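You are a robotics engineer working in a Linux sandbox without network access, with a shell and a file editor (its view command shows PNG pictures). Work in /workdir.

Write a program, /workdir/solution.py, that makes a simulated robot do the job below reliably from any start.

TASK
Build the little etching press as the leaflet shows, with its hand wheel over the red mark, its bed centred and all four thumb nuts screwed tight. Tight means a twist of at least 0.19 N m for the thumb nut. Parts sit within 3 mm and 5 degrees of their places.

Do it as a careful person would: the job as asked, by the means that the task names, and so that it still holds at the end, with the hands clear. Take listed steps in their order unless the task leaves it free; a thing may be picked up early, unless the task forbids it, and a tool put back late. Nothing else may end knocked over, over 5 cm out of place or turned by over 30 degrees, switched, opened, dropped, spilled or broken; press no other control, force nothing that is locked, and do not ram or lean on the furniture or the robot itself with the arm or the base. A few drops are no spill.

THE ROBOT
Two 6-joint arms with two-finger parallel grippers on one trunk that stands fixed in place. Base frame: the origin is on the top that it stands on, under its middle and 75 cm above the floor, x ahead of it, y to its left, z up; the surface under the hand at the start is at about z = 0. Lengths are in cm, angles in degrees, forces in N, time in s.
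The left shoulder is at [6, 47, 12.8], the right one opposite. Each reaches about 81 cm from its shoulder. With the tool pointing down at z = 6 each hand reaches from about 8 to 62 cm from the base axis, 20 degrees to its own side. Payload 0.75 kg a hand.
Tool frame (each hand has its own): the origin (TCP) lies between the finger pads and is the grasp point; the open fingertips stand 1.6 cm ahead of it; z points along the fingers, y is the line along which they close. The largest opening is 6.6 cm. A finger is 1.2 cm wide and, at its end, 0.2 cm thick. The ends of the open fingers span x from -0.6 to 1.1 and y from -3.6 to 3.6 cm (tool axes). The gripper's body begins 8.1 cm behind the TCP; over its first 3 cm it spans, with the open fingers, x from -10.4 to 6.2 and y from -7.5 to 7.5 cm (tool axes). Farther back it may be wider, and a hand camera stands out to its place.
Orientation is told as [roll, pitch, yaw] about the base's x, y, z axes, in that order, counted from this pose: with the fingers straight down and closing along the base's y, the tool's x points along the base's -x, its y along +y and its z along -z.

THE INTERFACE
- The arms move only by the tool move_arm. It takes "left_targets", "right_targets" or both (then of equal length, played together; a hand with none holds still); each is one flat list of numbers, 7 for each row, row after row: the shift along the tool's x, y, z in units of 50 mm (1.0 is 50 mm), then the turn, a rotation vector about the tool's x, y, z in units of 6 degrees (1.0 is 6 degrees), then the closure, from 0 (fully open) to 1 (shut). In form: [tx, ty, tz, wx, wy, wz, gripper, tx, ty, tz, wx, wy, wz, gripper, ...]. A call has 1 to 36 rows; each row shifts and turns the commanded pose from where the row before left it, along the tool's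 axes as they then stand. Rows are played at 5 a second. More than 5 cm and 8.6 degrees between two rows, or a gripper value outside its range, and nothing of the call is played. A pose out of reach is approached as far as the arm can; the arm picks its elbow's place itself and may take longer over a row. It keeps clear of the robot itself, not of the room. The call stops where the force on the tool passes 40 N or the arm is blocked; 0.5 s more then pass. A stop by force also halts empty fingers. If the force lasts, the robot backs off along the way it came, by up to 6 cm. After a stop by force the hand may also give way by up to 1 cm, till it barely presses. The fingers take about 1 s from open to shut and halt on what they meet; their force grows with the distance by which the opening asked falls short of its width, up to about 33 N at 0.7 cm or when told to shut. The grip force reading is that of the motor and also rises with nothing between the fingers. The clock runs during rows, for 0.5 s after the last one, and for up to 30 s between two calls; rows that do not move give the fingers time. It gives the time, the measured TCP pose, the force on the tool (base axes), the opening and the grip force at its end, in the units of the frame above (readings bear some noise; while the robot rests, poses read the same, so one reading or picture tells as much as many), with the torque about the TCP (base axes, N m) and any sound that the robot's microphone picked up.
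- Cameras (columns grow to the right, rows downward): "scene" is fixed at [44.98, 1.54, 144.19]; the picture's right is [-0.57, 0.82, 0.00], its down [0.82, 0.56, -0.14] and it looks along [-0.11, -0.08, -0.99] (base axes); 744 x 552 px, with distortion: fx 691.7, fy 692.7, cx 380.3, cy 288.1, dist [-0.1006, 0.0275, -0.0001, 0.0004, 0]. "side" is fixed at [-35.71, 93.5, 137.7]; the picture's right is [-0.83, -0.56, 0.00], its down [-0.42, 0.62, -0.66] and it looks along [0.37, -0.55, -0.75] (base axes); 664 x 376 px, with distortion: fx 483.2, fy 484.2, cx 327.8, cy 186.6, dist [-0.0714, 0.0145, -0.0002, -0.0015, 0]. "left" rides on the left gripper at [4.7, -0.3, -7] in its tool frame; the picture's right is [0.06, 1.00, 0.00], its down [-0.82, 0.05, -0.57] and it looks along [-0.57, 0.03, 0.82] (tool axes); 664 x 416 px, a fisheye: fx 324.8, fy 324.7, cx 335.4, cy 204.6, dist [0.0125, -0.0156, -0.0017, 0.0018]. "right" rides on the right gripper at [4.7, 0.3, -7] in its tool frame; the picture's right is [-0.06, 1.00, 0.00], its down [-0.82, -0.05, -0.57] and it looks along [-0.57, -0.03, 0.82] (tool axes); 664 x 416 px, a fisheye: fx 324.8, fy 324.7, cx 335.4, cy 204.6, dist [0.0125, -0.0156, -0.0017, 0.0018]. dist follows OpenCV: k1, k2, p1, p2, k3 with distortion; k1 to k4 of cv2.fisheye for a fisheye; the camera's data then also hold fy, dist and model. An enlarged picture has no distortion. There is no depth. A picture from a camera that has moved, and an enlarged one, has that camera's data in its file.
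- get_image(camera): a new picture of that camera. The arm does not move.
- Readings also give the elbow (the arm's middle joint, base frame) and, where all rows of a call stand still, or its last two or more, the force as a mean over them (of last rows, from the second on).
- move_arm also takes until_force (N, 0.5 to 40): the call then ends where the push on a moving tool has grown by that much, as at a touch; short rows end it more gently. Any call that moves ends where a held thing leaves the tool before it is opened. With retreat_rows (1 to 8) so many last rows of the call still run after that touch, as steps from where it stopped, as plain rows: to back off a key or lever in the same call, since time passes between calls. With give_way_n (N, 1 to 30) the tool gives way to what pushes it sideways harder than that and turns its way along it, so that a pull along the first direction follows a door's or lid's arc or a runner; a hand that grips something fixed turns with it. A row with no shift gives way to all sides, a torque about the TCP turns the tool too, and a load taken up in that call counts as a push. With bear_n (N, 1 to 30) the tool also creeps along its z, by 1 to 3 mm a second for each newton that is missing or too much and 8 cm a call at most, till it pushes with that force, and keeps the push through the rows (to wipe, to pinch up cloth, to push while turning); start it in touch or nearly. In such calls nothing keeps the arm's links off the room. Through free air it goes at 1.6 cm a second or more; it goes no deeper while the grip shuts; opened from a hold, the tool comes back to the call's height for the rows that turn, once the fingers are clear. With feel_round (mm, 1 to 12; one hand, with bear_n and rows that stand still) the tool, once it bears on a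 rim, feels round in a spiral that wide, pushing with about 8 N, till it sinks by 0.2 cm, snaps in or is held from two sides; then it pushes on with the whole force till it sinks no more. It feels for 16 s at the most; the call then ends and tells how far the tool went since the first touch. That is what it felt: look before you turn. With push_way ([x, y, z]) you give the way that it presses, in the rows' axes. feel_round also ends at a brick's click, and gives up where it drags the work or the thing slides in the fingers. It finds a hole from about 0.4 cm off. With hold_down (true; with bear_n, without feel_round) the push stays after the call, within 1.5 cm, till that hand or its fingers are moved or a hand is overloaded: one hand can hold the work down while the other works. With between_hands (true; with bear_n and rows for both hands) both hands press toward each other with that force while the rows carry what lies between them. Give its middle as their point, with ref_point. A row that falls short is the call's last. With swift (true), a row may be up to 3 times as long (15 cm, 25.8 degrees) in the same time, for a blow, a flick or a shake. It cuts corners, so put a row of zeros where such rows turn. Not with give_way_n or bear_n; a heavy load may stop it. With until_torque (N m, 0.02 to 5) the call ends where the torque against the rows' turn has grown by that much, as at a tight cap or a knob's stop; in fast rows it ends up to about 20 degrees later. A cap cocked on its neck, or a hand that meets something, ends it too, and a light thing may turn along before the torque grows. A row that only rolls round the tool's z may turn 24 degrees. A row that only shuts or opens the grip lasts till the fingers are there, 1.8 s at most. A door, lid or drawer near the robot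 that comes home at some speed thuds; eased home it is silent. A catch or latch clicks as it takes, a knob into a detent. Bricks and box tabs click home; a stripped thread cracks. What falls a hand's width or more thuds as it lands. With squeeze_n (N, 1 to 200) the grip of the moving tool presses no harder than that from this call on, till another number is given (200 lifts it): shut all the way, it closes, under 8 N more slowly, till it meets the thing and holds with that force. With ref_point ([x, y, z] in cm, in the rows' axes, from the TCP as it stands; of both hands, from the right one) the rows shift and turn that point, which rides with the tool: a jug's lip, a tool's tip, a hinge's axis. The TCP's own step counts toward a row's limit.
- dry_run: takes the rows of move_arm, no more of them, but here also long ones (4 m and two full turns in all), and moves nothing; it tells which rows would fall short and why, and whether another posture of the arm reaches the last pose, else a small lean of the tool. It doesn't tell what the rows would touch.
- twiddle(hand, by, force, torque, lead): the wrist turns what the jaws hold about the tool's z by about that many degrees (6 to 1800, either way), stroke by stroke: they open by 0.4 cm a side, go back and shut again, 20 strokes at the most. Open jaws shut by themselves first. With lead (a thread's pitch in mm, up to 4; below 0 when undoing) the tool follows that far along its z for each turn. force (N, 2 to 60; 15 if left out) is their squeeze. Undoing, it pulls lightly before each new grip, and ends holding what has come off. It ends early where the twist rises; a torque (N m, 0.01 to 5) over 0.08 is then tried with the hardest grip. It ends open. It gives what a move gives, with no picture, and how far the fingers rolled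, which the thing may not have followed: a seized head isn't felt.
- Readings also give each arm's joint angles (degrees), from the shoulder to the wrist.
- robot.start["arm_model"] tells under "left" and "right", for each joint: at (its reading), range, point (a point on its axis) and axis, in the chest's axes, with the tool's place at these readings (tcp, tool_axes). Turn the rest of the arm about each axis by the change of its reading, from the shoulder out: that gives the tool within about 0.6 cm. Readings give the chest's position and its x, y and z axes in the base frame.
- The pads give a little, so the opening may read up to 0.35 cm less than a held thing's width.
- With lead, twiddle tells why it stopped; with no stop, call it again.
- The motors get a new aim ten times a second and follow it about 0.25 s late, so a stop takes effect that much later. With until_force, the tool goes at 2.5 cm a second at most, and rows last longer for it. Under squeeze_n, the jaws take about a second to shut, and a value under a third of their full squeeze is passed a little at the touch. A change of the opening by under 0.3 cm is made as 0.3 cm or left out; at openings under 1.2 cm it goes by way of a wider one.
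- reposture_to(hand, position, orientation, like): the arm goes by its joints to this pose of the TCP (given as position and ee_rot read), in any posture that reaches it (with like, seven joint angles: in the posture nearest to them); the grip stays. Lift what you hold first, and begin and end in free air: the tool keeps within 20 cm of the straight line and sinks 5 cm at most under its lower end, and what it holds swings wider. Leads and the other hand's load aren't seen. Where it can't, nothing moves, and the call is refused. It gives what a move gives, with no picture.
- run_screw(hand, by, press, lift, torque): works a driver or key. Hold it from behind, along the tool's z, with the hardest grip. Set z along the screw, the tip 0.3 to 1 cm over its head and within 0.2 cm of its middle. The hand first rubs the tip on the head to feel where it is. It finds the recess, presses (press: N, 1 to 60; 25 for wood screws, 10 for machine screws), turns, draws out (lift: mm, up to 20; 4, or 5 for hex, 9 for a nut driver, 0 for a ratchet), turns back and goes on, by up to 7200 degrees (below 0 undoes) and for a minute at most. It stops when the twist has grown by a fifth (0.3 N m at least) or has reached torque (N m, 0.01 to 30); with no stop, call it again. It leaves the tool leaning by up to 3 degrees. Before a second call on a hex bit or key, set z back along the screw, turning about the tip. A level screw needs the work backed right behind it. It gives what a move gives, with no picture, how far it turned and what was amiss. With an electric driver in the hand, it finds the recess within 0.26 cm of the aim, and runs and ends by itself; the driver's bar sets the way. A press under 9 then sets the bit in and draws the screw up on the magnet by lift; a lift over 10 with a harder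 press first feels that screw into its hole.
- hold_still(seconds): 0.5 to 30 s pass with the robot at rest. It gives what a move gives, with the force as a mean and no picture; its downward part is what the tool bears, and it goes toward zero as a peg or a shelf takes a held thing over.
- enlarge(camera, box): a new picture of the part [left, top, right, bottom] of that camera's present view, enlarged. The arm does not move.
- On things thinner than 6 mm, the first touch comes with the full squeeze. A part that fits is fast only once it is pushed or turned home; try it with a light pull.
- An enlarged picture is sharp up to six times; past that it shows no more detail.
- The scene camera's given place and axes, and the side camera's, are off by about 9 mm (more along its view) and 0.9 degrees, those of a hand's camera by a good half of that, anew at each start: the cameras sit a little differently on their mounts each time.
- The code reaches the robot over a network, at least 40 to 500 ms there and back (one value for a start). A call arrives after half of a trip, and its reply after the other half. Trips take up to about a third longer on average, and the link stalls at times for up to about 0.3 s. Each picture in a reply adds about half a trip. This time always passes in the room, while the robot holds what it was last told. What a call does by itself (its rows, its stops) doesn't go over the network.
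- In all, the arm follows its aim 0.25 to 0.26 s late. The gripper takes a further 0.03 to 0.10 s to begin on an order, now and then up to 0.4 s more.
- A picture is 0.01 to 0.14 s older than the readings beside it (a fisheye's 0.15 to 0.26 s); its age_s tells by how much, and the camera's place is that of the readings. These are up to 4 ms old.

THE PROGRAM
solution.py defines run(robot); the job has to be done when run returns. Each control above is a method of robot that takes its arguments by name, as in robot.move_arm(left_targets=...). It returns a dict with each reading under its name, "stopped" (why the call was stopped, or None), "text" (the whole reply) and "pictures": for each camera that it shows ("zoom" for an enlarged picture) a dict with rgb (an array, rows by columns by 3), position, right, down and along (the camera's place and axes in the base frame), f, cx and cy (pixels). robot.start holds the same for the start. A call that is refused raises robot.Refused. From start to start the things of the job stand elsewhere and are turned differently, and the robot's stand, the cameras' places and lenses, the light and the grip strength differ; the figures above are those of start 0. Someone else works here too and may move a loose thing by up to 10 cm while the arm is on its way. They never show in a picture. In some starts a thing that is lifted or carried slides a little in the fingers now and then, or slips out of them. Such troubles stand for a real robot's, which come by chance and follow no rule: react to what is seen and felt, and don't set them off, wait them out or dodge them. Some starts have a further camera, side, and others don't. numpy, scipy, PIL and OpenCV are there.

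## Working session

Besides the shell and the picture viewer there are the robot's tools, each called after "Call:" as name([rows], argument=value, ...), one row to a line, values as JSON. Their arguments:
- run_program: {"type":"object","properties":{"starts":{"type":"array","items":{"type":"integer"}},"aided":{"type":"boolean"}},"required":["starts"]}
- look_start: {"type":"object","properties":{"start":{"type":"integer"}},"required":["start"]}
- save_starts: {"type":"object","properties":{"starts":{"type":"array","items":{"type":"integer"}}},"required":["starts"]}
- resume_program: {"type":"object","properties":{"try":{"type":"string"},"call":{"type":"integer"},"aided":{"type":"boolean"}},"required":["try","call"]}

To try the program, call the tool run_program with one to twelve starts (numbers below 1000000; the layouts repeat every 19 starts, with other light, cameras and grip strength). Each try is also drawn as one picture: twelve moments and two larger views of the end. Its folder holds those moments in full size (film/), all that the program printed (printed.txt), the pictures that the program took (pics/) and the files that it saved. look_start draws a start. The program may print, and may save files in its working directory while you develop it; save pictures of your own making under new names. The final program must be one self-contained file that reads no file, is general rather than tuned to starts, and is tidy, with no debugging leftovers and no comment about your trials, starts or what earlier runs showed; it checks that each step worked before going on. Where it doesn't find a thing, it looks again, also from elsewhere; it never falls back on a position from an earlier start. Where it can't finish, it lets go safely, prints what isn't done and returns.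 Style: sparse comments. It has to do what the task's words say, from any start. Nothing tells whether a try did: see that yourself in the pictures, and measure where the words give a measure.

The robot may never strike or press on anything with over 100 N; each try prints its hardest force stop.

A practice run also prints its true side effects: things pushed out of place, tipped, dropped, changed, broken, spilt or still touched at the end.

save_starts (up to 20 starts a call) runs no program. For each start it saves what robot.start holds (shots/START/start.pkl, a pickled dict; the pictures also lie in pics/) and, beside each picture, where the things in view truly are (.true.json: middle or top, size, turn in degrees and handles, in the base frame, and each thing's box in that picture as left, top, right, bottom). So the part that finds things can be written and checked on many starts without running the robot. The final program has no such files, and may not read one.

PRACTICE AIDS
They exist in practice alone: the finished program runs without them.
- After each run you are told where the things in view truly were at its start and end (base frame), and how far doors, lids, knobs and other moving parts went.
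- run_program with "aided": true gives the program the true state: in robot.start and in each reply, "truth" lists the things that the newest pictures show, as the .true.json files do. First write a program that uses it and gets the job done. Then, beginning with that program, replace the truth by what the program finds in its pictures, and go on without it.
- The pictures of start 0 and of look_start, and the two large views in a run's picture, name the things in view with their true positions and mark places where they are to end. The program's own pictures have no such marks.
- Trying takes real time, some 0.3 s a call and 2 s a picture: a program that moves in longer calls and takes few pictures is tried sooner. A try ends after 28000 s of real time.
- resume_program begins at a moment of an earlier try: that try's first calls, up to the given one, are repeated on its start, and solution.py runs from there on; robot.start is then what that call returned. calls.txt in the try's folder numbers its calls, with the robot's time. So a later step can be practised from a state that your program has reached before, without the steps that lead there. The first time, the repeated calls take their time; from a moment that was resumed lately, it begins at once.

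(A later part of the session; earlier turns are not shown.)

```bash
cd /workdir; cat src/30_vision.py src/35_find.py
```

```text
# ---------------------------------------------------------------- pictures

def ramp(x, lo, hi):
    return np.clip((x - lo) / (hi - lo), 0, 1)


def tone(rgb):
    return np.sqrt(rgb + 6) * 10


def slopes(image):
    """The squared gradient times the cosine and the sine of twice its direction, and alone."""
    gx, gy = (np.atleast_3d(cv2.Sobel(image, cv2.CV_32F, *d, scale=1 / 8)) for d in ((1, 0), (0, 1)))
    xx, yy, xy = (np.einsum("ijk,ijk->ij", a, b) for a, b in ((gx, gx), (gy, gy), (gx, gy)))
    return xx - yy, 2 * xy, xx + yy


def likeness(rgb, colour):
    """How well pixels match a colour, from 0 to 1."""
    r, g, b = (rgb[..., i] + 4 for i in range(3))
    if colour == "teal":
        return ramp(np.minimum(g, 1.15 * b) / r, 1.25, 1.55)
    if colour == "red":
        return ramp(r / np.maximum(g, b), 1.9, 2.6)
    if colour == "gold":
        return ramp(r / b + ramp(g, 225, 255), 2.1, 2.9) * ramp(g / r, 0.38, 0.48) * ramp(r, 25, 45)
    if colour == "wood":
        return ramp(r / b, 1.2, 1.4) * ramp(b / r, 0.36, 0.46) * ramp(g / r, 0.6, 0.68)
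    if colour == "cream":
        return ramp(b / r, 0.6, 0.68) * ramp(r / b + 0.1 * ramp(g, 235, 255), 0.98, 1.04) * ramp(g, 95, 135)
    if colour == "dark":
        return ramp(-np.maximum(r, np.maximum(g, b)), -125, -95)
    return np.ones_like(r)


class View:
    """A picture with its camera's pose (x right, y down, z along)."""

    def __init__(self, picture):
        self.rgb = np.asarray(picture["rgb"])
        axes = np.array([picture["right"], picture["down"], picture["along"]], float).T
        self.T = frame(picture["position"], Rotation.from_matrix(axes).as_matrix())
        self.f = np.array([picture["f"], picture.get("fy", picture["f"])])
        self.c = np.array([picture["cx"], picture["cy"]])
        self.dist = picture.get("dist")
        self.fisheye = picture.get("model") == "fisheye"
        self.size = np.array(self.rgb.shape[1::-1])
        self.blind = []    # shapes that hide things from this camera, with their poses in its frame

    @functools.lru_cache(5)
    def smooth(self):
        return cv2.GaussianBlur(self.rgb.astype(np.float32), (0, 0), 0.8)

    def bend(self, r):
        k = self.dist
        if self.fisheye:
            t = np.arctan(r)
            return t * (1 + k[0] * t ** 2 + k[1] * t ** 4 + k[2] * t ** 6 + k[3] * t ** 8)
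        return r if k is None else r * (1 + k[0] * r ** 2 + k[1] * r ** 4)

    def project(self, P):
        Q = apply(inv(self.T), P)
        u = Q[..., :2] / np.maximum(Q[..., 2:], 1e-3)
        r = norm(u)[..., None] + 1e-9
        return u * self.bend(r) / r * self.f + self.c

    def rays(self, uv):
        u = (np.asarray(uv, float) - self.c) / self.f
        r = norm(u)[..., None] + 1e-9
        table = np.tan(np.linspace(0, 1.3 if self.fisheye else 1.1, 600))
        u = u / r * np.interp(r, self.bend(table), table)
        return unit(np.concatenate([u, np.ones_like(r)], -1)) @ self.T[:3, :3].T

    def ground(self, uv, z):
        ray = self.rays(uv)
        return self.T[:3, 3] + ray * ((z - self.T[2, 3]) / np.minimum(ray[..., 2:], -0.02))

    def covers(self, P, border=4):
        uv = self.project(P)
        ahead = unit(P - self.T[:3, 3]) @ self.T[:3, 2] > 0.55
        return ahead & (uv > border).all(-1) & (uv < self.size - 1 - border).all(-1)

    def sees(self, P, others=()):
        seen = self.covers(P)
        for shape, T in [(shape, self.T @ T) for shape, T in self.blind] + list(others):
            back = inv(T)
            seen[seen] = ~shape.hides(apply(back, self.T[:3, 3]), apply(back, P[seen]), 0.06)
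        return seen

    def sharpness(self, P, others=()):
        """How well points show: 1 when seen straight down from 30 cm, 0 when hidden."""
        d = self.T[:3, 3] - P
        return self.sees(P, others) * 30 * np.maximum(d[:, 2], 0) / norm(d) ** 2

    def sample(self, uv):
        uv = np.asarray(uv, np.float32)
        return cv2.remap(self.smooth(), uv[..., 0], uv[..., 1], cv2.INTER_LINEAR, borderMode=cv2.BORDER_REPLICATE)

    @functools.lru_cache(14)
    def edge_maps(self, colour):
        """For eight directions, how near an edge of that colour is, in cells of 1, 2, 4 ... 32 pixels."""
        cos, sin, power = slopes(tone(self.smooth()))
        weight = power / (power + (2.5 + 2 * np.sqrt(np.median(power[::3, ::3]))) ** 2)
        weight *= 25 + 230 * cv2.dilate(likeness(self.smooth(), colour), np.ones((5, 5)))
        cos, sin = cos / (power + 1e-6), sin / (power + 1e-6)
        layers = [(weight * ramp(cv2.addWeighted(cos, np.cos(a), sin, np.sin(a), 0), 0.55, 0.9)).astype(np.uint8)
                  for a in np.arange(8) * np.pi / 4]
        levels, cell = [], np.ones((2, 2))
        for level in range(6):
            levels.append(np.array([cv2.GaussianBlur(cv2.dilate(m, cell) if level else m, (0, 0), 0.9) for m in layers]))
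            layers = [cv2.dilate(m, cell, anchor=(0, 0))[::2, ::2] for m in layers]
        return levels


class Trace:
    """The edges of a shape that one view shows, and how they move in the picture with the shape's pose and swell."""

    def __init__(self, view, shape, T, pivot, others, swell=0.0):
        eye = apply(inv(T), view.T[:3, 3])
        P, tangent, colour = shape.outline(eye)
        keep = np.flatnonzero(view.sees(apply(T, P), others))
        beyond = P + 0.3 * unit(P - eye) * (shape.edges[:, 6:7] != 0)
        keep = keep[~shape.hides(eye, beyond[keep])]
        P, tangent = apply(T, (P + swell * (P - shape.edges[:, :3]))[keep]), tangent[keep] @ T[:3, :3].T
        uv = view.project(P)
        G = np.stack([view.project(P + 1e-3 * a) - uv for a in (X, Y, Z)], -1) / 1e-3
        along = np.einsum("nij,nj->ni", G, tangent)
        scale = norm(G.reshape(-1, 6))
        clear = np.flatnonzero(norm(along) > 0.12 * scale)
        if len(clear):    # edges that fall together in the picture count once
            cell = np.floor(uv[clear] / (0.5 * shape.spacing * scale.mean())).astype(int)
            way = np.floor(np.arctan2(along[clear, 1], along[clear, 0]) * 4 / np.pi).astype(int) % 4
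            clear = clear[np.sort(np.unique((cell[:, 0] * 4096 + cell[:, 1]) * 4 + way, return_index=True)[1])]
        self.view, self.index, self.uv, self.colour = view, keep[clear], uv[clear], colour[keep[clear]]
        self.normal = unit(along[clear])[:, ::-1] * [1, -1]
        G, arm, spoke = G[clear], P[clear] - pivot, P[clear] - apply(T, shape.edges[self.index, :3])
        self.J = np.concatenate([G, np.radians(np.cross(arm[:, None], G)), G @ spoke[..., None]], -1)
        self.Jn = np.einsum("ni,nij->nj", self.normal, self.J)

    def support(self, twists, level):
        """How much edge there is under the trace after each of the twists."""
        total, twists = np.zeros(len(twists)), np.c_[twists, np.ones(len(twists))].astype(np.float32)
        way = np.round(np.arctan2(self.normal[:, 1], self.normal[:, 0]) * 8 / np.pi) % 8
        every = 1 + len(self.uv) // 250
        for colour in np.unique(self.colour):
            maps = self.view.edge_maps(COLOURS[colour])[level]
            i = np.flatnonzero(self.colour == colour)[::every]
            motion = np.dstack([self.J[i], self.uv[i]]) / 2 ** level
            motion[:, 1, -1] += way[i] * maps.shape[1]
            u, v = (np.einsum("ti,in->tn", twists, np.ascontiguousarray(motion[:, k].T, np.float32)) for k in (0, 1))
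            total += every / 255 * cv2.remap(maps.reshape(-1, maps.shape[2]), u, v, cv2.INTER_NEAREST).sum(1)
        return total

    def measure(self, reach):
        """Along each normal: the offset of the likeliest edge, and its strength from 0 to 1."""
        t = np.arange(-reach - 3, reach + 4)
        line = self.uv[:, None] + self.normal[:, None] * t[:, None]
        side = self.normal[:, None, ::-1] * [1, -1]
        rgb = self.view.sample(line)
        profile = tone((rgb + self.view.sample(line - 1.5 * side) + self.view.sample(line + 1.5 * side)) / 3)
        match = np.zeros(rgb.shape[:2])
        for colour in np.unique(self.colour):
            match[self.colour == colour] = likeness(rgb[self.colour == colour], COLOURS[colour])
        slope = norm(profile[:, 2:] - profile[:, :-2]) / 2
        before, here, after = slope[:, 1:-3], slope[:, 2:-2], slope[:, 3:-1]
        strength = here ** 2 / (here ** 2 + 2.5 ** 2) * (0.1 + 0.9 * np.maximum(match[:, :-6], match[:, 6:]))
        strength *= (here >= before) & (here > after)
        rank = strength * (1 + 0.12 * np.log(here + 1)) * np.exp(-(t[3:-3] / reach) ** 2)
        i, j = np.arange(len(rank)), rank.argmax(1)
        curve = np.minimum(before[i, j] - 2 * here[i, j] + after[i, j], -1e-6)
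        return t[3:-3][j] + np.clip(0.5 * (before[i, j] - after[i, j]) / curve, -0.5, 0.5), strength[i, j]


class Fit:
    """Lays a shape's edges on those in the views. The columns of prior are the twists about pivot by which T may be off."""

    SWELL = 0.04    # round bodies look thicker or thinner by their facets and by what they mirror

    def __init__(self, views, shape, T, prior, pivot=None, others=(), search=True):
        self.views, self.shape, self.others = views, shape, others
        self.pivot = T[:3, 3].copy() if pivot is None else pivot
        if shape.spin:
            prior = np.c_[prior, shape.spin * np.r_[np.radians(np.cross(T[:3, 2], self.pivot - T[:3, 3])), T[:3, 2]]]
        self.start, self.prior = T, block_diag(prior, self.SWELL)
        self.x = np.zeros(self.prior.shape[1])
        self.T, self.score, self.count = T, 0.0, 0
        self.cov = prior @ prior.T
        if search:
            self.search()
        self.refine()

    def traces(self):
        d = self.prior @ self.x
        self.T = twist(d, self.pivot) @ self.start
        found = [Trace(view, self.shape, self.T, self.pivot + d[:3], self.others, d[6]) for view in self.views]
        return [trace for trace in found if len(trace.uv) > 3]

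    def search(self):
        spread = np.eye(len(self.x))
        for _ in range(2):
            traces = self.traces()
            if not traces:
                return
            count = sum(len(trace.uv) for trace in traces)
            crowd = self.x + 1.3 * RNG.normal(size=(1500, len(self.x))) @ spread.T
            crowd[0] = self.x
            blur = [np.sqrt(np.mean(np.sum((trace.Jn @ self.prior @ spread) ** 2, 1))) for trace in traces]
            stiff = sum((trace.Jn @ self.prior).T @ (trace.Jn @ self.prior) / b ** 2 for trace, b in zip(traces, blur)) / count
            for share in (0.3, 0.15, 0.08, 0.04, 0.04):
                levels = [int(np.clip(np.round(np.log2(share * b + 1e-9)), 0, 5)) for b in blur]
                worth = sum(trace.support((crowd - self.x) @ self.prior.T, level) for trace, level in zip(traces, levels))
                worth = worth / count - 0.004 * np.sum(crowd ** 2, 1)
                best = crowd[np.argsort(-worth)[:60]]
                jitter = np.linalg.cholesky(np.linalg.inv(stiff * len(self.x) / share ** 2 + 6 * np.eye(len(self.x))))
                crowd = np.r_[best, np.repeat(best, 10, 0) + RNG.normal(size=(600, len(self.x))) @ jitter.T]
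            self.x = best[0]
            spread = 0.25 * spread

    def refine(self):
        for reach, width in ((7, 3.0), (4, 1.5), (3, 0.9), (3, 0.7)):
            traces = self.traces()
            if not traces:
                return
            offset, strength = np.concatenate([trace.measure(reach) for trace in traces], 1)
            J = np.concatenate([trace.Jn for trace in traces]) @ self.prior
            step = np.zeros(len(self.x))
            for _ in range(5):
                weight = 0.4 * strength / (1 + ((offset - J @ step) / width) ** 2) ** 2
                H = J.T @ (weight[:, None] * J) + np.eye(len(step))
                step = np.linalg.solve(H, J.T @ (weight * offset) - self.x)
            self.x = self.x + step
        self.T = twist(self.prior @ self.x, self.pivot) @ self.start
        self.cov = self.prior[:6] @ np.linalg.inv(H) @ self.prior[:6].T
        self.count = len(offset)
        self.score = float(np.mean(strength * np.exp(-((offset - J @ step) / 1.3) ** 2)))


def loose(shift, turn, R=None):
    """A prior of independent shifts and turns, along the axes of R."""
    prior = np.diag(np.r_[np.broadcast_to(shift, 3), np.broadcast_to(turn, 3)]).astype(float)
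    return np.kron(np.eye(2), np.eye(3) if R is None else R[:3, :3]) @ prior[:, np.diag(prior) > 0]


# ---------------------------------------------------------------- finding things

def disc(diameter):
    return cv2.getStructuringElement(cv2.MORPH_ELLIPSE, (int(diameter / Chart.STEP) | 1,) * 2)


def match(rgb, colour):
    """Like likeness, for a chart. Bare steel mirrors what is round it, and is known by standing out in light and dark."""
    if colour != "steel":
        return likeness(rgb, colour)
    grey = np.log(rgb.sum(2) + 30)
    relief = cv2.morphologyEx(grey, cv2.MORPH_CLOSE, disc(3.4)) - cv2.morphologyEx(grey, cv2.MORPH_OPEN, disc(3.4))
    return ramp(relief, 0.1, 0.4) * (1 - 0.6 * np.max([likeness(rgb, other) for other in ("wood", "teal", "red", "gold")], 0))


class Chart:
    """The table from above, pieced together from views. Rows run along x and columns along y."""

    STEP, ORIGIN, SIZE = 0.16, np.array([-6.0, -64.0]), (425, 800)
    grid = np.dstack([ORIGIN + STEP * np.indices(SIZE).transpose(1, 2, 0), np.zeros(SIZE)])

    def __init__(self, views):
        self.views, self.layers = views, {}
        self.rgb, sharpness, _ = self.layer(1.5)
        self.shown, self.clear = sharpness > 0.18, sharpness > 0.4

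    def layer(self, z):
        """The picture of the plane at height z, how well it shows each cell, and its edges."""
        if z not in self.layers:
            total, weights = np.zeros(self.grid.shape, np.float32), np.zeros(self.SIZE, np.float32)
            coarse = self.grid[2::5, 2::5] + z * Z
            for view in self.views:
                sharp = view.sharpness(coarse.reshape(-1, 3)).reshape(coarse.shape[:2])
                inside = ramp(cv2.distanceTransform((sharp > 0).astype(np.uint8), cv2.DIST_L2, 3), 1, 4)
                weight = cv2.resize((inside * sharp ** 6).astype(np.float32), self.SIZE[::-1]) ** 2
                total += view.sample(cv2.resize(view.project(coarse).astype(np.float32), self.SIZE[::-1])) * weight[..., None]
                weights += weight
            rgb, sharp = total / (weights[..., None] + 1e-20), weights ** (1 / 12)
            inner = cv2.erode(np.uint8(sharp > 0.18), disc(0.8))
            self.layers[z] = rgb, sharp, [cv2.GaussianBlur(part * inner, (0, 0), 0.8) for part in self.edges(tone(rgb), 4.0)]
        return self.layers[z]

    @classmethod
    def cell(cls, P):
        cells = np.clip(np.round((P[..., :2] - cls.ORIGIN) / cls.STEP), 0, np.array(cls.SIZE) - 1)
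        return tuple(np.moveaxis(np.nan_to_num(cells).astype(int), -1, 0))

    @staticmethod
    def edges(image, knee):
        """Edge strength, up to 1, times the cosine and the sine of twice its direction."""
        cos, sin, power = slopes(image)
        return np.array([cos, sin]) / (power + knee ** 2)

    @classmethod
    def paint(cls, image, shape, T, origin, colour=None):
        for points, own in shape.bodies:
            if colour in (None, own):
                cells = (apply(T, points)[:, 1::-1] - origin[::-1]) / cls.STEP
                cv2.fillConvexPoly(image, cv2.convexHull(np.round(16 * cells).astype(np.int32)), 1, shift=4)
        return image

    @classmethod
    def apart(cls, placed):
        """How far each cell lies from the placed shapes, seen from above."""
        image = np.zeros(cls.SIZE, np.uint8)
        for shape, T in placed:
            cls.paint(image, shape, T, cls.ORIGIN)
        return cv2.distanceTransform(1 - image, cv2.DIST_L2, 5) * cls.STEP

    def ground(self, B):
        """Which cells are table top, and which are mat. The mat is known by the colour round the base."""
        def region(mask, width):
            mask = cv2.morphologyEx(mask.astype(np.uint8), cv2.MORPH_OPEN, disc(width))
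            labels = cv2.connectedComponents(mask)[1]
            return (labels == labels[self.cell(B[:3, 3])]).astype(np.uint8)

        hue = np.log(cv2.medianBlur(self.layer(MAT)[0].astype(np.uint8), 7) + 8.0)
        hue -= hue.mean(2, keepdims=True)
        apart = self.apart([(BASE.shape, B)])
        to_mat = norm(hue - np.median(hue[(apart > 1) & (apart < 2.5) & self.shown], 0))
        to_wood = norm(hue - np.median(hue[(to_mat > 0.2) & (apart < 20) & self.shown], 0))
        seen = region((to_mat < np.minimum(to_wood, 0.2)) & self.shown | (apart < 1), 1.6) > 0
        mat = np.ones(self.SIZE, bool)
        for along in np.moveaxis(apply(inv(B), self.grid)[..., :2], -1, 0):
            counts, borders = np.histogram(along[seen], np.arange(-80, 80, 2 * self.STEP))
            wide = np.flatnonzero(counts > 0.4 * counts.max())
            mat &= (along > borders[wide[0]]) & (along < borders[wide[-1] + 1])
        table = region((to_wood < np.minimum(to_mat, 0.22)) & self.shown | (cv2.dilate(np.uint8(mat | seen), disc(1.5)) > 0), 1.2)
        return binary_fill_holes(cv2.morphologyEx(table, cv2.MORPH_CLOSE, disc(4.5))), mat

    def guesses(self, kind, rest, free, count):
        """Where the outline and the colours of a kind fit best: x, y and yaw."""
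        hull = kind.shape.hull @ rest.T
        n = int(norm(hull[:, :2]).max() / self.STEP) + 4
        rgb, _, grain = self.layer(1.5 * np.clip(np.round((MAT - hull[:, 2].min()) / 1.5), 1, 3))
        colours = {colour: np.float32(match(rgb, colour) * free) for _, colour in kind.shape.bodies}
        j, i, w, h = cv2.boundingRect(min((np.uint8(cv2.blur(mask, (5, 5)) > 0.3) for mask in colours.values()), key=np.sum))
        window = np.s_[max(i - 2 * n, 0):i + h + 2 * n, max(j - 2 * n, 0):j + w + 2 * n]
        best, turned = np.zeros((2, *free[window].shape))
        for yaw in kind.yaws(rest, 15 if n < 15 else 7.5):
            patches = {colour: self.paint(np.zeros((2 * n + 1,) * 2, np.float32), kind.shape, frame(R=rot(Z * yaw) @ rest),
                                          np.full(2, -n * self.STEP), colour) for colour in colours}
            pattern = self.edges(cv2.GaussianBlur(np.max(list(patches.values()), 0), (0, 0), 0.8), 0.25)
            score = 0.1 + sum(cv2.filter2D(a[window], -1, b) for a, b in zip(grain, pattern / np.hypot(*pattern).sum()))
            for colour, patch in patches.items():
                share = cv2.filter2D(colours[colour][window], -1, patch / patch.sum())
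                score *= 0.15 + 0.85 * ramp(share, 0, 0.6) if colour == "steel" else share ** 2
            turned[score > best], best = yaw, np.maximum(best, score * free[window])
        found = []
        for _ in range(count):
            i, j = np.unravel_index(best.argmax(), best.shape)
            if best[i, j] > 0.04:
                found.append((*self.grid[window][i, j, :2], turned[i, j]))
            cv2.circle(best, (int(j), int(i)), max(9, n // 2), 0, -1)
        return found

    def find(self, kind, count, area, heights, known, hint=None):
        """Fits of up to count things of a kind in the area, apart from the known shapes; the likeliest first."""
        apart = self.apart(known)
        free = area & self.shown & (apart > 0.3)
        many = 2 * count + (7 if kind is SLEEVE and hint is None else 1)
        guesses = [(rest, x, y, yaw + more) for rest in kind.rests for x, y, yaw in self.guesses(kind, rest, free, many)
                   for more in kind.yaws(rest, 180)]
        if kind.small:    # its outline tells little of how it lies
            spots = np.array([guess[1:3] for guess in guesses] + ([] if hint is None else [hint[:2, 3]]))
            guesses = [(rest, *spot, yaw) for i, spot in enumerate(spots) if (norm(spots[:i] - spot) > 0.7).all()
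                       for rest in kind.rests for yaw in kind.yaws(rest, 45)]
        starts = [kind.lying(rest, x, y, heights[self.cell(np.array([x, y]))], yaw) for rest, x, y, yaw in guesses]
        fits, found = [], []
        for T in starts + ([] if hint is None else [hint]):
            ring = circle(T[:3, 3] * [1, 1, 0] + 2.2 * Z, Z, 0.5 * norm(kind.shape.hull).max(), 8)[0]
            worth = [view.sharpness(ring, known).mean() for view in self.views]
            views = [self.views[i] for i in np.argsort(worth)[:-4:-1] if worth[i] > 0.35 * max(worth)]
            fit = Fit(views, kind.shape, T, loose((0.4, 0.4, 0.3), (4, 4, 14 if kind.small else 5)), others=known)
            if fit.score > 0.25:
                fits += [fit, self.rested(kind, fit, heights)]
        for fit, bonus in zip(fits, itertools.cycle((-0.025, 0))):
            fit.worth = fit.score * fit.count / (fit.count + 12) - self.oddness(kind, fit.T, heights) + bonus
            if hint is None:
                fit.worth -= 0.1 * (apart[self.cell(fit.T[:3, 3])] < 0.7)
            else:
                fit.worth += 0.03 * (fit.T[2, :3] @ hint[2, :3] > 0.98 and fit.T[:3, 1] @ hint[:3, 1] > 0.9)
        for fit in sorted(fits, key=lambda fit: -fit.worth):
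            core, taken = apply(fit.T, 0.7 * kind.shape.skin), known + [(kind.shape, other.T) for other in found]
            if fit.worth > 0.3 and len(found) < count and all(shape.distance(apply(inv(T), core)).min() > 0 for shape, T in taken):
                found.append(fit)
                fit.T = shifted(fit.T, max(0, -self.margins(kind, fit.T, heights)[1] - 0.2) * Z)
                if kind is BLOCK and abs(fit.T[2, 2]) > 0.7:
                    up, down = sorted((fit.T, fit.T @ frame(R=rot(180 * X))), key=lambda T: -T[2, 2])
                    fit.T = up if Fit(fit.views, NOTCH, up, loose(0.03, 0.2), search=False).score > 0.1 else down
        return found

    def margins(self, kind, T, heights):
        """How far a thing is above the ground, at the least and at the most, where a step in it is not known exactly."""
        P = apply(T, kind.shape.skin)
        floors = heights[self.cell(P[:, None] + circle(O, Z, 0.4, 4)[0])]
        return (P[:, 2] - floors.max(1)).min(), (P[:, 2] - floors.min(1)).min()

    def oddness(self, kind, T, heights):
        """How unlikely a pose is for a thing at rest."""
        least, most = self.margins(kind, T, heights)
        skew = kind.small * min(np.abs(angle(T[:3, 2], Z) - [0, 90, 180])) / 10
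        tall = kind in (BLOCK, BAR) and abs(T[2, 0]) > 0.7
        return np.clip(0.25 * (max(least, -most) - 0.1), 0, 0.12) + 0.02 * (T[2, 2] < 0.9) + min(0.04 * skew, 0.08) + 0.08 * tall

    def rested(self, kind, fit, heights):
        """The nearest fit in which the thing lies on the ground."""
        up = fit.T[2, :3]
        level = np.sign(up) * (np.abs(up) == np.abs(up).max())
        if kind.small and abs(up[2]) < 0.7:
            level = up * [1, 1, 0]
        if kind.cradle:
            level = Z
        T = frame(fit.T[:3, 3], swing(fit.T[:3, :3] @ level, Z) @ fit.T[:3, :3])
        P, sides = apply(T, kind.shape.skin), np.array(across(Z) if not kind.cradle else T[:3, :2].T)
        limits = [(None, None)] + [(-slope, slope) for slope in (0.3 * (not kind.cradle), 0.3)]
        if kind.small or not kind.grasps:
            limits[1:] = [(0, 0)] * 2
        floors = heights[self.cell(T[:3, 3] if kind.small else P)]
        rise, *slopes = linprog(X, -np.c_[np.ones(len(P)), (P - T[:3, 3]) @ sides.T], P[:, 2] - floors, bounds=limits).x
        eye = fit.views[0].T[:3, 3]
        T = frame(T[:3, 3] + rise * (eye - T[:3, 3]) / (eye[2] - T[2, 3]), swing(Z, Z - slopes @ sides) @ T[:3, :3])
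        give = 1 + 3 * (norm(slopes) > 0.01)
        return Fit(fit.views, kind.shape, T, loose((0.1, 0.1, 0.04 * give), (0.2 * give, 0.2 * give, 2)), others=fit.others)
```

```bash
cd /workdir; cat src/40_arm.py
```

```text
# ---------------------------------------------------------------- the arms

HAND = np.array([[0.0, 0, 1], [0, 1, 0], [-1, 0, 0]])


def forward(Q, lengths):
    """Tool poses, from the shoulder, for rows of waist, shoulder, elbow and three wrist angles."""
    Q = np.atleast_2d(Q)
    upper = Rotation.from_euler("ZY", Q[:, :2], degrees=True)
    fore = Rotation.from_euler("ZY", np.c_[Q[:, 0], Q[:, 1] + Q[:, 2]], degrees=True)
    hand = fore * Rotation.from_euler("XYX", Q[:, 3:], degrees=True)
    T = np.tile(np.eye(4), (len(Q), 1, 1))
    T[:, :3, :3] = hand.as_matrix() @ HAND
    T[:, :3, 3] = sum(length * link.apply(X) for length, link in zip(lengths, (upper, fore, hand)))
    return T


def inverse(T, lengths):
    """The angles with the elbow up and the wrist bent down; nan where out of reach."""
    T = np.reshape(T, (-1, 4, 4))
    a, b, c = lengths
    W = T[:, :3, 3] - c * T[:, :3, 2]
    with np.errstate(invalid="ignore"):
        elbow = np.arccos((norm(W) ** 2 - a * a - b * b) / (2 * a * b))
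    waist = np.arctan2(W[:, 1], W[:, 0])
    shoulder = -np.arctan2(W[:, 2], norm(W[:, :2])) - np.arctan2(b * np.sin(elbow), a + b * np.cos(elbow))
    M = Rotation.from_euler("ZY", np.c_[waist, np.nan_to_num(shoulder + elbow)]).inv().as_matrix() @ T[:, :3, :3] @ HAND.T
    wrist = np.arctan2(M[:, 1, 0], -M[:, 2, 0]), np.arccos(np.clip(M[:, 0, 0], -1, 1)), np.arctan2(M[:, 0, 1], M[:, 0, 2])
    return np.degrees(np.column_stack([waist, shoulder, elbow, *wrist]))


class Link:
    """The robot, with its newest readings."""

    def __init__(self, robot):
        self.robot, self.last, self.still = robot, dict(robot.start), True

    def call(self, control, **arguments):
        reply = getattr(self.robot, control)(**arguments)
        self.last.update(reply)
        self.still = control in ("hold_still", "get_image", "enlarge")
        return reply

    def picture(self, camera, box=None):
        if not self.still:
            self.call("hold_still", seconds=0.5)
        if box is None:
            return View(self.call("get_image", camera=camera)["pictures"][camera])
        return View(self.call("enlarge", camera=camera, box=[int(round(v)) for v in box])["pictures"]["zoom"])


class Body:
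    """An arm's true geometry: how its joints' zeros, its foot and its camera differ from what is read."""

    DOUBT = np.r_[0.7, 0.7, 0.7, 2, 2, 1.5, 1, 1, 0.2, 0.3, 0.3, 0.4, 0.4, 0.7, 0.35, 0.35, 0.35, 4, 4, 8]

    def __init__(self, shoulder, lengths, camera):
        self.shoulder, self.lengths, self.stated = shoulder, lengths, camera
        self.sightings, self.agreed = [], 0
        self.set(np.zeros(20))

    def set(self, x):
        self.x, self.zero = x, x[:6]
        self.foot = frame(self.shoulder + x[6:9], rot([x[9], x[10], 0]))
        self.camera = self.stated @ frame(x[11:14], rot(x[14:17]))

    def poses(self, Q):
        return self.foot @ forward(Q + self.zero, self.lengths)

    def joints(self, T):
        return inverse(inv(self.foot) @ np.asarray(T), self.lengths) - self.zero

    def learn(self, q, eye, fit, B, settled):
        """Takes in a fit of the base, seen from the camera pose eye at the joint angles q. Gives the base's pose."""
        noise = fit.cov + np.diag(np.repeat([0.02, 0.05], 3) ** 2)
        self.sightings.append((q, inv(fit.T) @ eye, np.linalg.inv(np.linalg.cholesky(noise))))
        Q, eyes, weight = map(np.array, zip(*self.sightings))

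        def base():
            return B if settled else frame(B[:3, 3] + [*self.x[17:19], 0], rot(Z * self.x[19]) @ B[:3, :3])

        def misfit(x):
            self.set(x * self.DOUBT)
            T, seen = self.poses(Q) @ self.camera, base() @ eyes
            turn = Rotation.from_matrix(seen[:, :3, :3] @ T[:, :3, :3].transpose(0, 2, 1)).as_rotvec(degrees=True)
            return np.r_[np.einsum("nij,nj->ni", weight, np.c_[seen[:, :3, 3] - T[:, :3, 3], turn]).ravel(), x]

        best = least_squares(misfit, np.r_[self.x[:17], 0, 0, 0] / self.DOUBT, loss="soft_l1", f_scale=2.5, max_nfev=25)
        misses = np.abs(misfit(best.x)[:-20]).reshape(-1, 6).max(1)
        self.agreed = int(np.sum(misses < 6))
        return base()


class Stopped(Exception):
    """A move did not go through."""


class Arm:
    """One arm: its rows, the sag and friction of its joints, and its camera."""

    def __init__(self, link, name):
        self.link, self.name = link, name
        model = link.last["arm_model"][name]
        points = np.array(model["point"])
        self.shoulder = points[1] + link.last["chest position"]
        self.side = np.sign(self.shoulder[1])
        self.lengths = norm(np.diff([points[1], points[3], points[5], model["tcp"]], axis=0))
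        self.lens = View(link.last["pictures"][name])
        self.body = Body(self.shoulder, self.lengths, inv(self.reading) @ self.lens.T)
        real = [0, 1, 3, 4, 5, 6]
        self.limits = np.array(model["range"])[real].T + (self.q - np.array(model["at"])[real]) * [0, 1, 1, 0, 1, 0]
        self.closure = 0.0
        self.order = self.aim = None
        self.way, self.bias = np.zeros(6), np.zeros(6)

    def read(self, key):
        return self.link.last[f"{self.name}_{key}"]

    @property
    def reading(self):
        return frame(self.read("position"), Rotation.from_euler("xyz", self.read("ee_rot"), degrees=True).as_matrix() @ DOWN)

    @property
    def q(self):
        return inverse(shifted(self.reading, -self.shoulder), self.lengths)[0]

    @property
    def pose(self):
        return self.body.poses(self.q)[0]

    def lead(self, Q, way):
        """By how much the aim has to lead the joints, against weight and friction."""
        Q = np.atleast_2d(Q)
        upper, fore, roll, pitch = np.radians([Q[:, 1], Q[:, 1] + Q[:, 2], Q[:, 3], Q[:, 4]])
        out = np.cos(fore) * np.cos(pitch) - np.sin(fore) * np.sin(pitch) * np.cos(roll)
        upper, fore, none = np.cos(upper), np.cos(fore), 0 * out
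        sag = np.c_[none, -1.08 * upper - 0.5 * fore - 0.3 * out, -0.65 * fore - 0.3 * out,
                    0.6 * np.sin(roll) * np.sin(pitch), -0.35 * out, none]
        return sag + way * (np.array([0.21, 0.3, 0.28, 0.1, 0.1, 0.36]) + 0.42 * np.abs(sag))

    def command(self, control, **arguments):
        try:
            reply = self.link.call(control, **arguments)
        except self.link.robot.Refused as refusal:
            raise Stopped(str(refusal))
        if reply["stopped"] or any("out of reach" in key for key in reply):
            self.order = None
            raise Stopped(reply["stopped"] or "out of reach")
        return reply

    def anchor(self):
        """Gives the arm a known commanded pose where it stands."""
        self.way, self.bias = np.zeros(6), np.zeros(6)
        self.aim = self.q + self.lead(self.q, 0)[0]
        order = shifted(forward(self.aim, self.lengths)[0], self.shoulder)
        angles = Rotation.from_matrix(order[:3, :3] @ DOWN).as_euler("xyz", degrees=True)
        self.command("reposture_to", hand=self.name, position=order[:3, 3].tolist(), orientation=angles.tolist(),
                     like=list(self.read("joint angles")))
        self.order = order

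    def play(self, aims, **options):
        rows = []
        for T in frame(self.shoulder) @ forward(aims, self.lengths):
            for pose in between(self.order, T, 4.9, 8.4):
                step = inv(self.order) @ pose
                rows += [*step[:3, 3] / 5, *rotvec(step) / 6, self.closure]
                self.order = pose
        self.aim = np.atleast_2d(aims)[-1]
        for i in range(0, len(rows), 7 * 36):
            self.command("move_arm", **{f"{self.name}_targets": [float(v) for v in rows[i:i + 7 * 36]]}, **options)

    def follow(self, Q, speed=3.5, rest=0):
        """Goes along a path of joint angles, at up to speed cm a row."""
        if self.order is None:
            self.anchor()
        Q = np.r_[[self.q], np.atleast_2d(Q)]
        if not np.isfinite(Q).all():
            raise Stopped("out of reach")
        T = forward(Q, self.lengths)
        turn = Rotation.from_matrix(T[1:, :3, :3] @ T[:-1, :3, :3].transpose(0, 2, 1)).magnitude()
        rows = np.r_[0, np.cumsum(np.maximum(norm(np.diff(T[:, :3, 3], axis=0)) / speed, np.degrees(turn) / 7) + 1e-6)]
        pace = np.r_[0.5, np.ones(int(rows[-1])), 0.4] if rows[-1] > 1 else np.ones(1)
        at = np.r_[0, np.cumsum(pace)] / pace.sum() * rows[-1]
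        Q = np.column_stack([np.interp(at, rows, joint) for joint in Q.T])
        aims, mark = [], Q[0]
        for q in Q[1:]:
            moved = np.abs(q - mark) > [0.03, 0.04, 0.05, 0.1, 0.1, 0.15]
            self.way, mark = np.where(moved, np.sign(q - mark), self.way), np.where(moved, q, mark)
            aims.append(q + self.lead(q, self.way)[0] + self.bias)
        self.play(aims + aims[-1:] * rest)

    def roll(self, by, pace=23.9, **options):
        """Turns the last joint alone. Returns False where until_torque ends that."""
        if self.order is None:
            self.anchor()
        n = 1 + int(abs(by) / pace)
        self.aim, self.order = self.aim + np.r_[np.zeros(5), by], self.order @ frame(R=rot(Z * by))
        try:
            self.command("move_arm", **{f"{self.name}_targets": [0, 0, 0, 0, 0, float(by / n / 6), self.closure] * n}, **options)
        except Stopped as stop:
            if "torque grew" not in str(stop):
                raise
            return False
        return True

    def trim(self):
        """In free air: takes up what the readings show of the lead that is needed."""
        if self.order is not None:
            self.bias = np.clip(self.aim - self.q - self.lead(self.q, self.way)[0], -2, 2)

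    def glide(self, T, speed=2.0, rest=0):
        self.follow(self.body.joints(between(self.pose, T, 0.5, 2)), speed, rest)

    def settle(self, T, points, within, tries=5):
        """Brings points that ride with the tool to where they are at T, to within so much along x, y and z."""
        for i in range(tries):
            if (np.abs(apply(T, points) - apply(self.pose, points)) < np.multiply(within, 1 + 0.06 * i)).all():
                return
            self.trim()
            self.glide(T)
            if norm(T[:3, 3] - self.pose[:3, 3]) > 0.85:
                raise Stopped("something is in the way")

    def lower(self, T, points, speed):
        """Goes down to T. Returns whether the points that ride with the tool came down with it."""
        self.trim()
        self.glide(T, speed)
        return (apply(self.pose, points) - apply(T, points)).mean(0)[2] < 0.5

    def grip(self, opening, **options):
        if self.order is None:
            self.anchor()
        self.closure = float(np.clip(1 - opening / OPEN, 0, 1))
        self.play([self.aim], **options)
        return self.read("grip_width")

    def mount(self, view, q):
        view.T = self.body.poses(q)[0] @ self.body.camera
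        view.blind = [(finger_shape(round(self.read("grip_width"), 1)), inv(self.body.camera))]
        return view

    def look(self, box=None):
        view = self.link.picture(self.name, box)
        view.q = self.q
        return self.mount(view, self.q)

    def study(self, points):
        """A whole picture, and one enlarged round the points."""
        view = self.look()
        uv = np.clip(view.project(points), 0, view.size)
        half = np.clip(0.55 * np.ptp(uv, axis=0).max() + 25, 70, 170)
        middle = np.clip((uv.min(0) + uv.max(0)) / 2, half, view.size - half)
        return [view, self.look([*(middle - half), *(middle + half)])]
```

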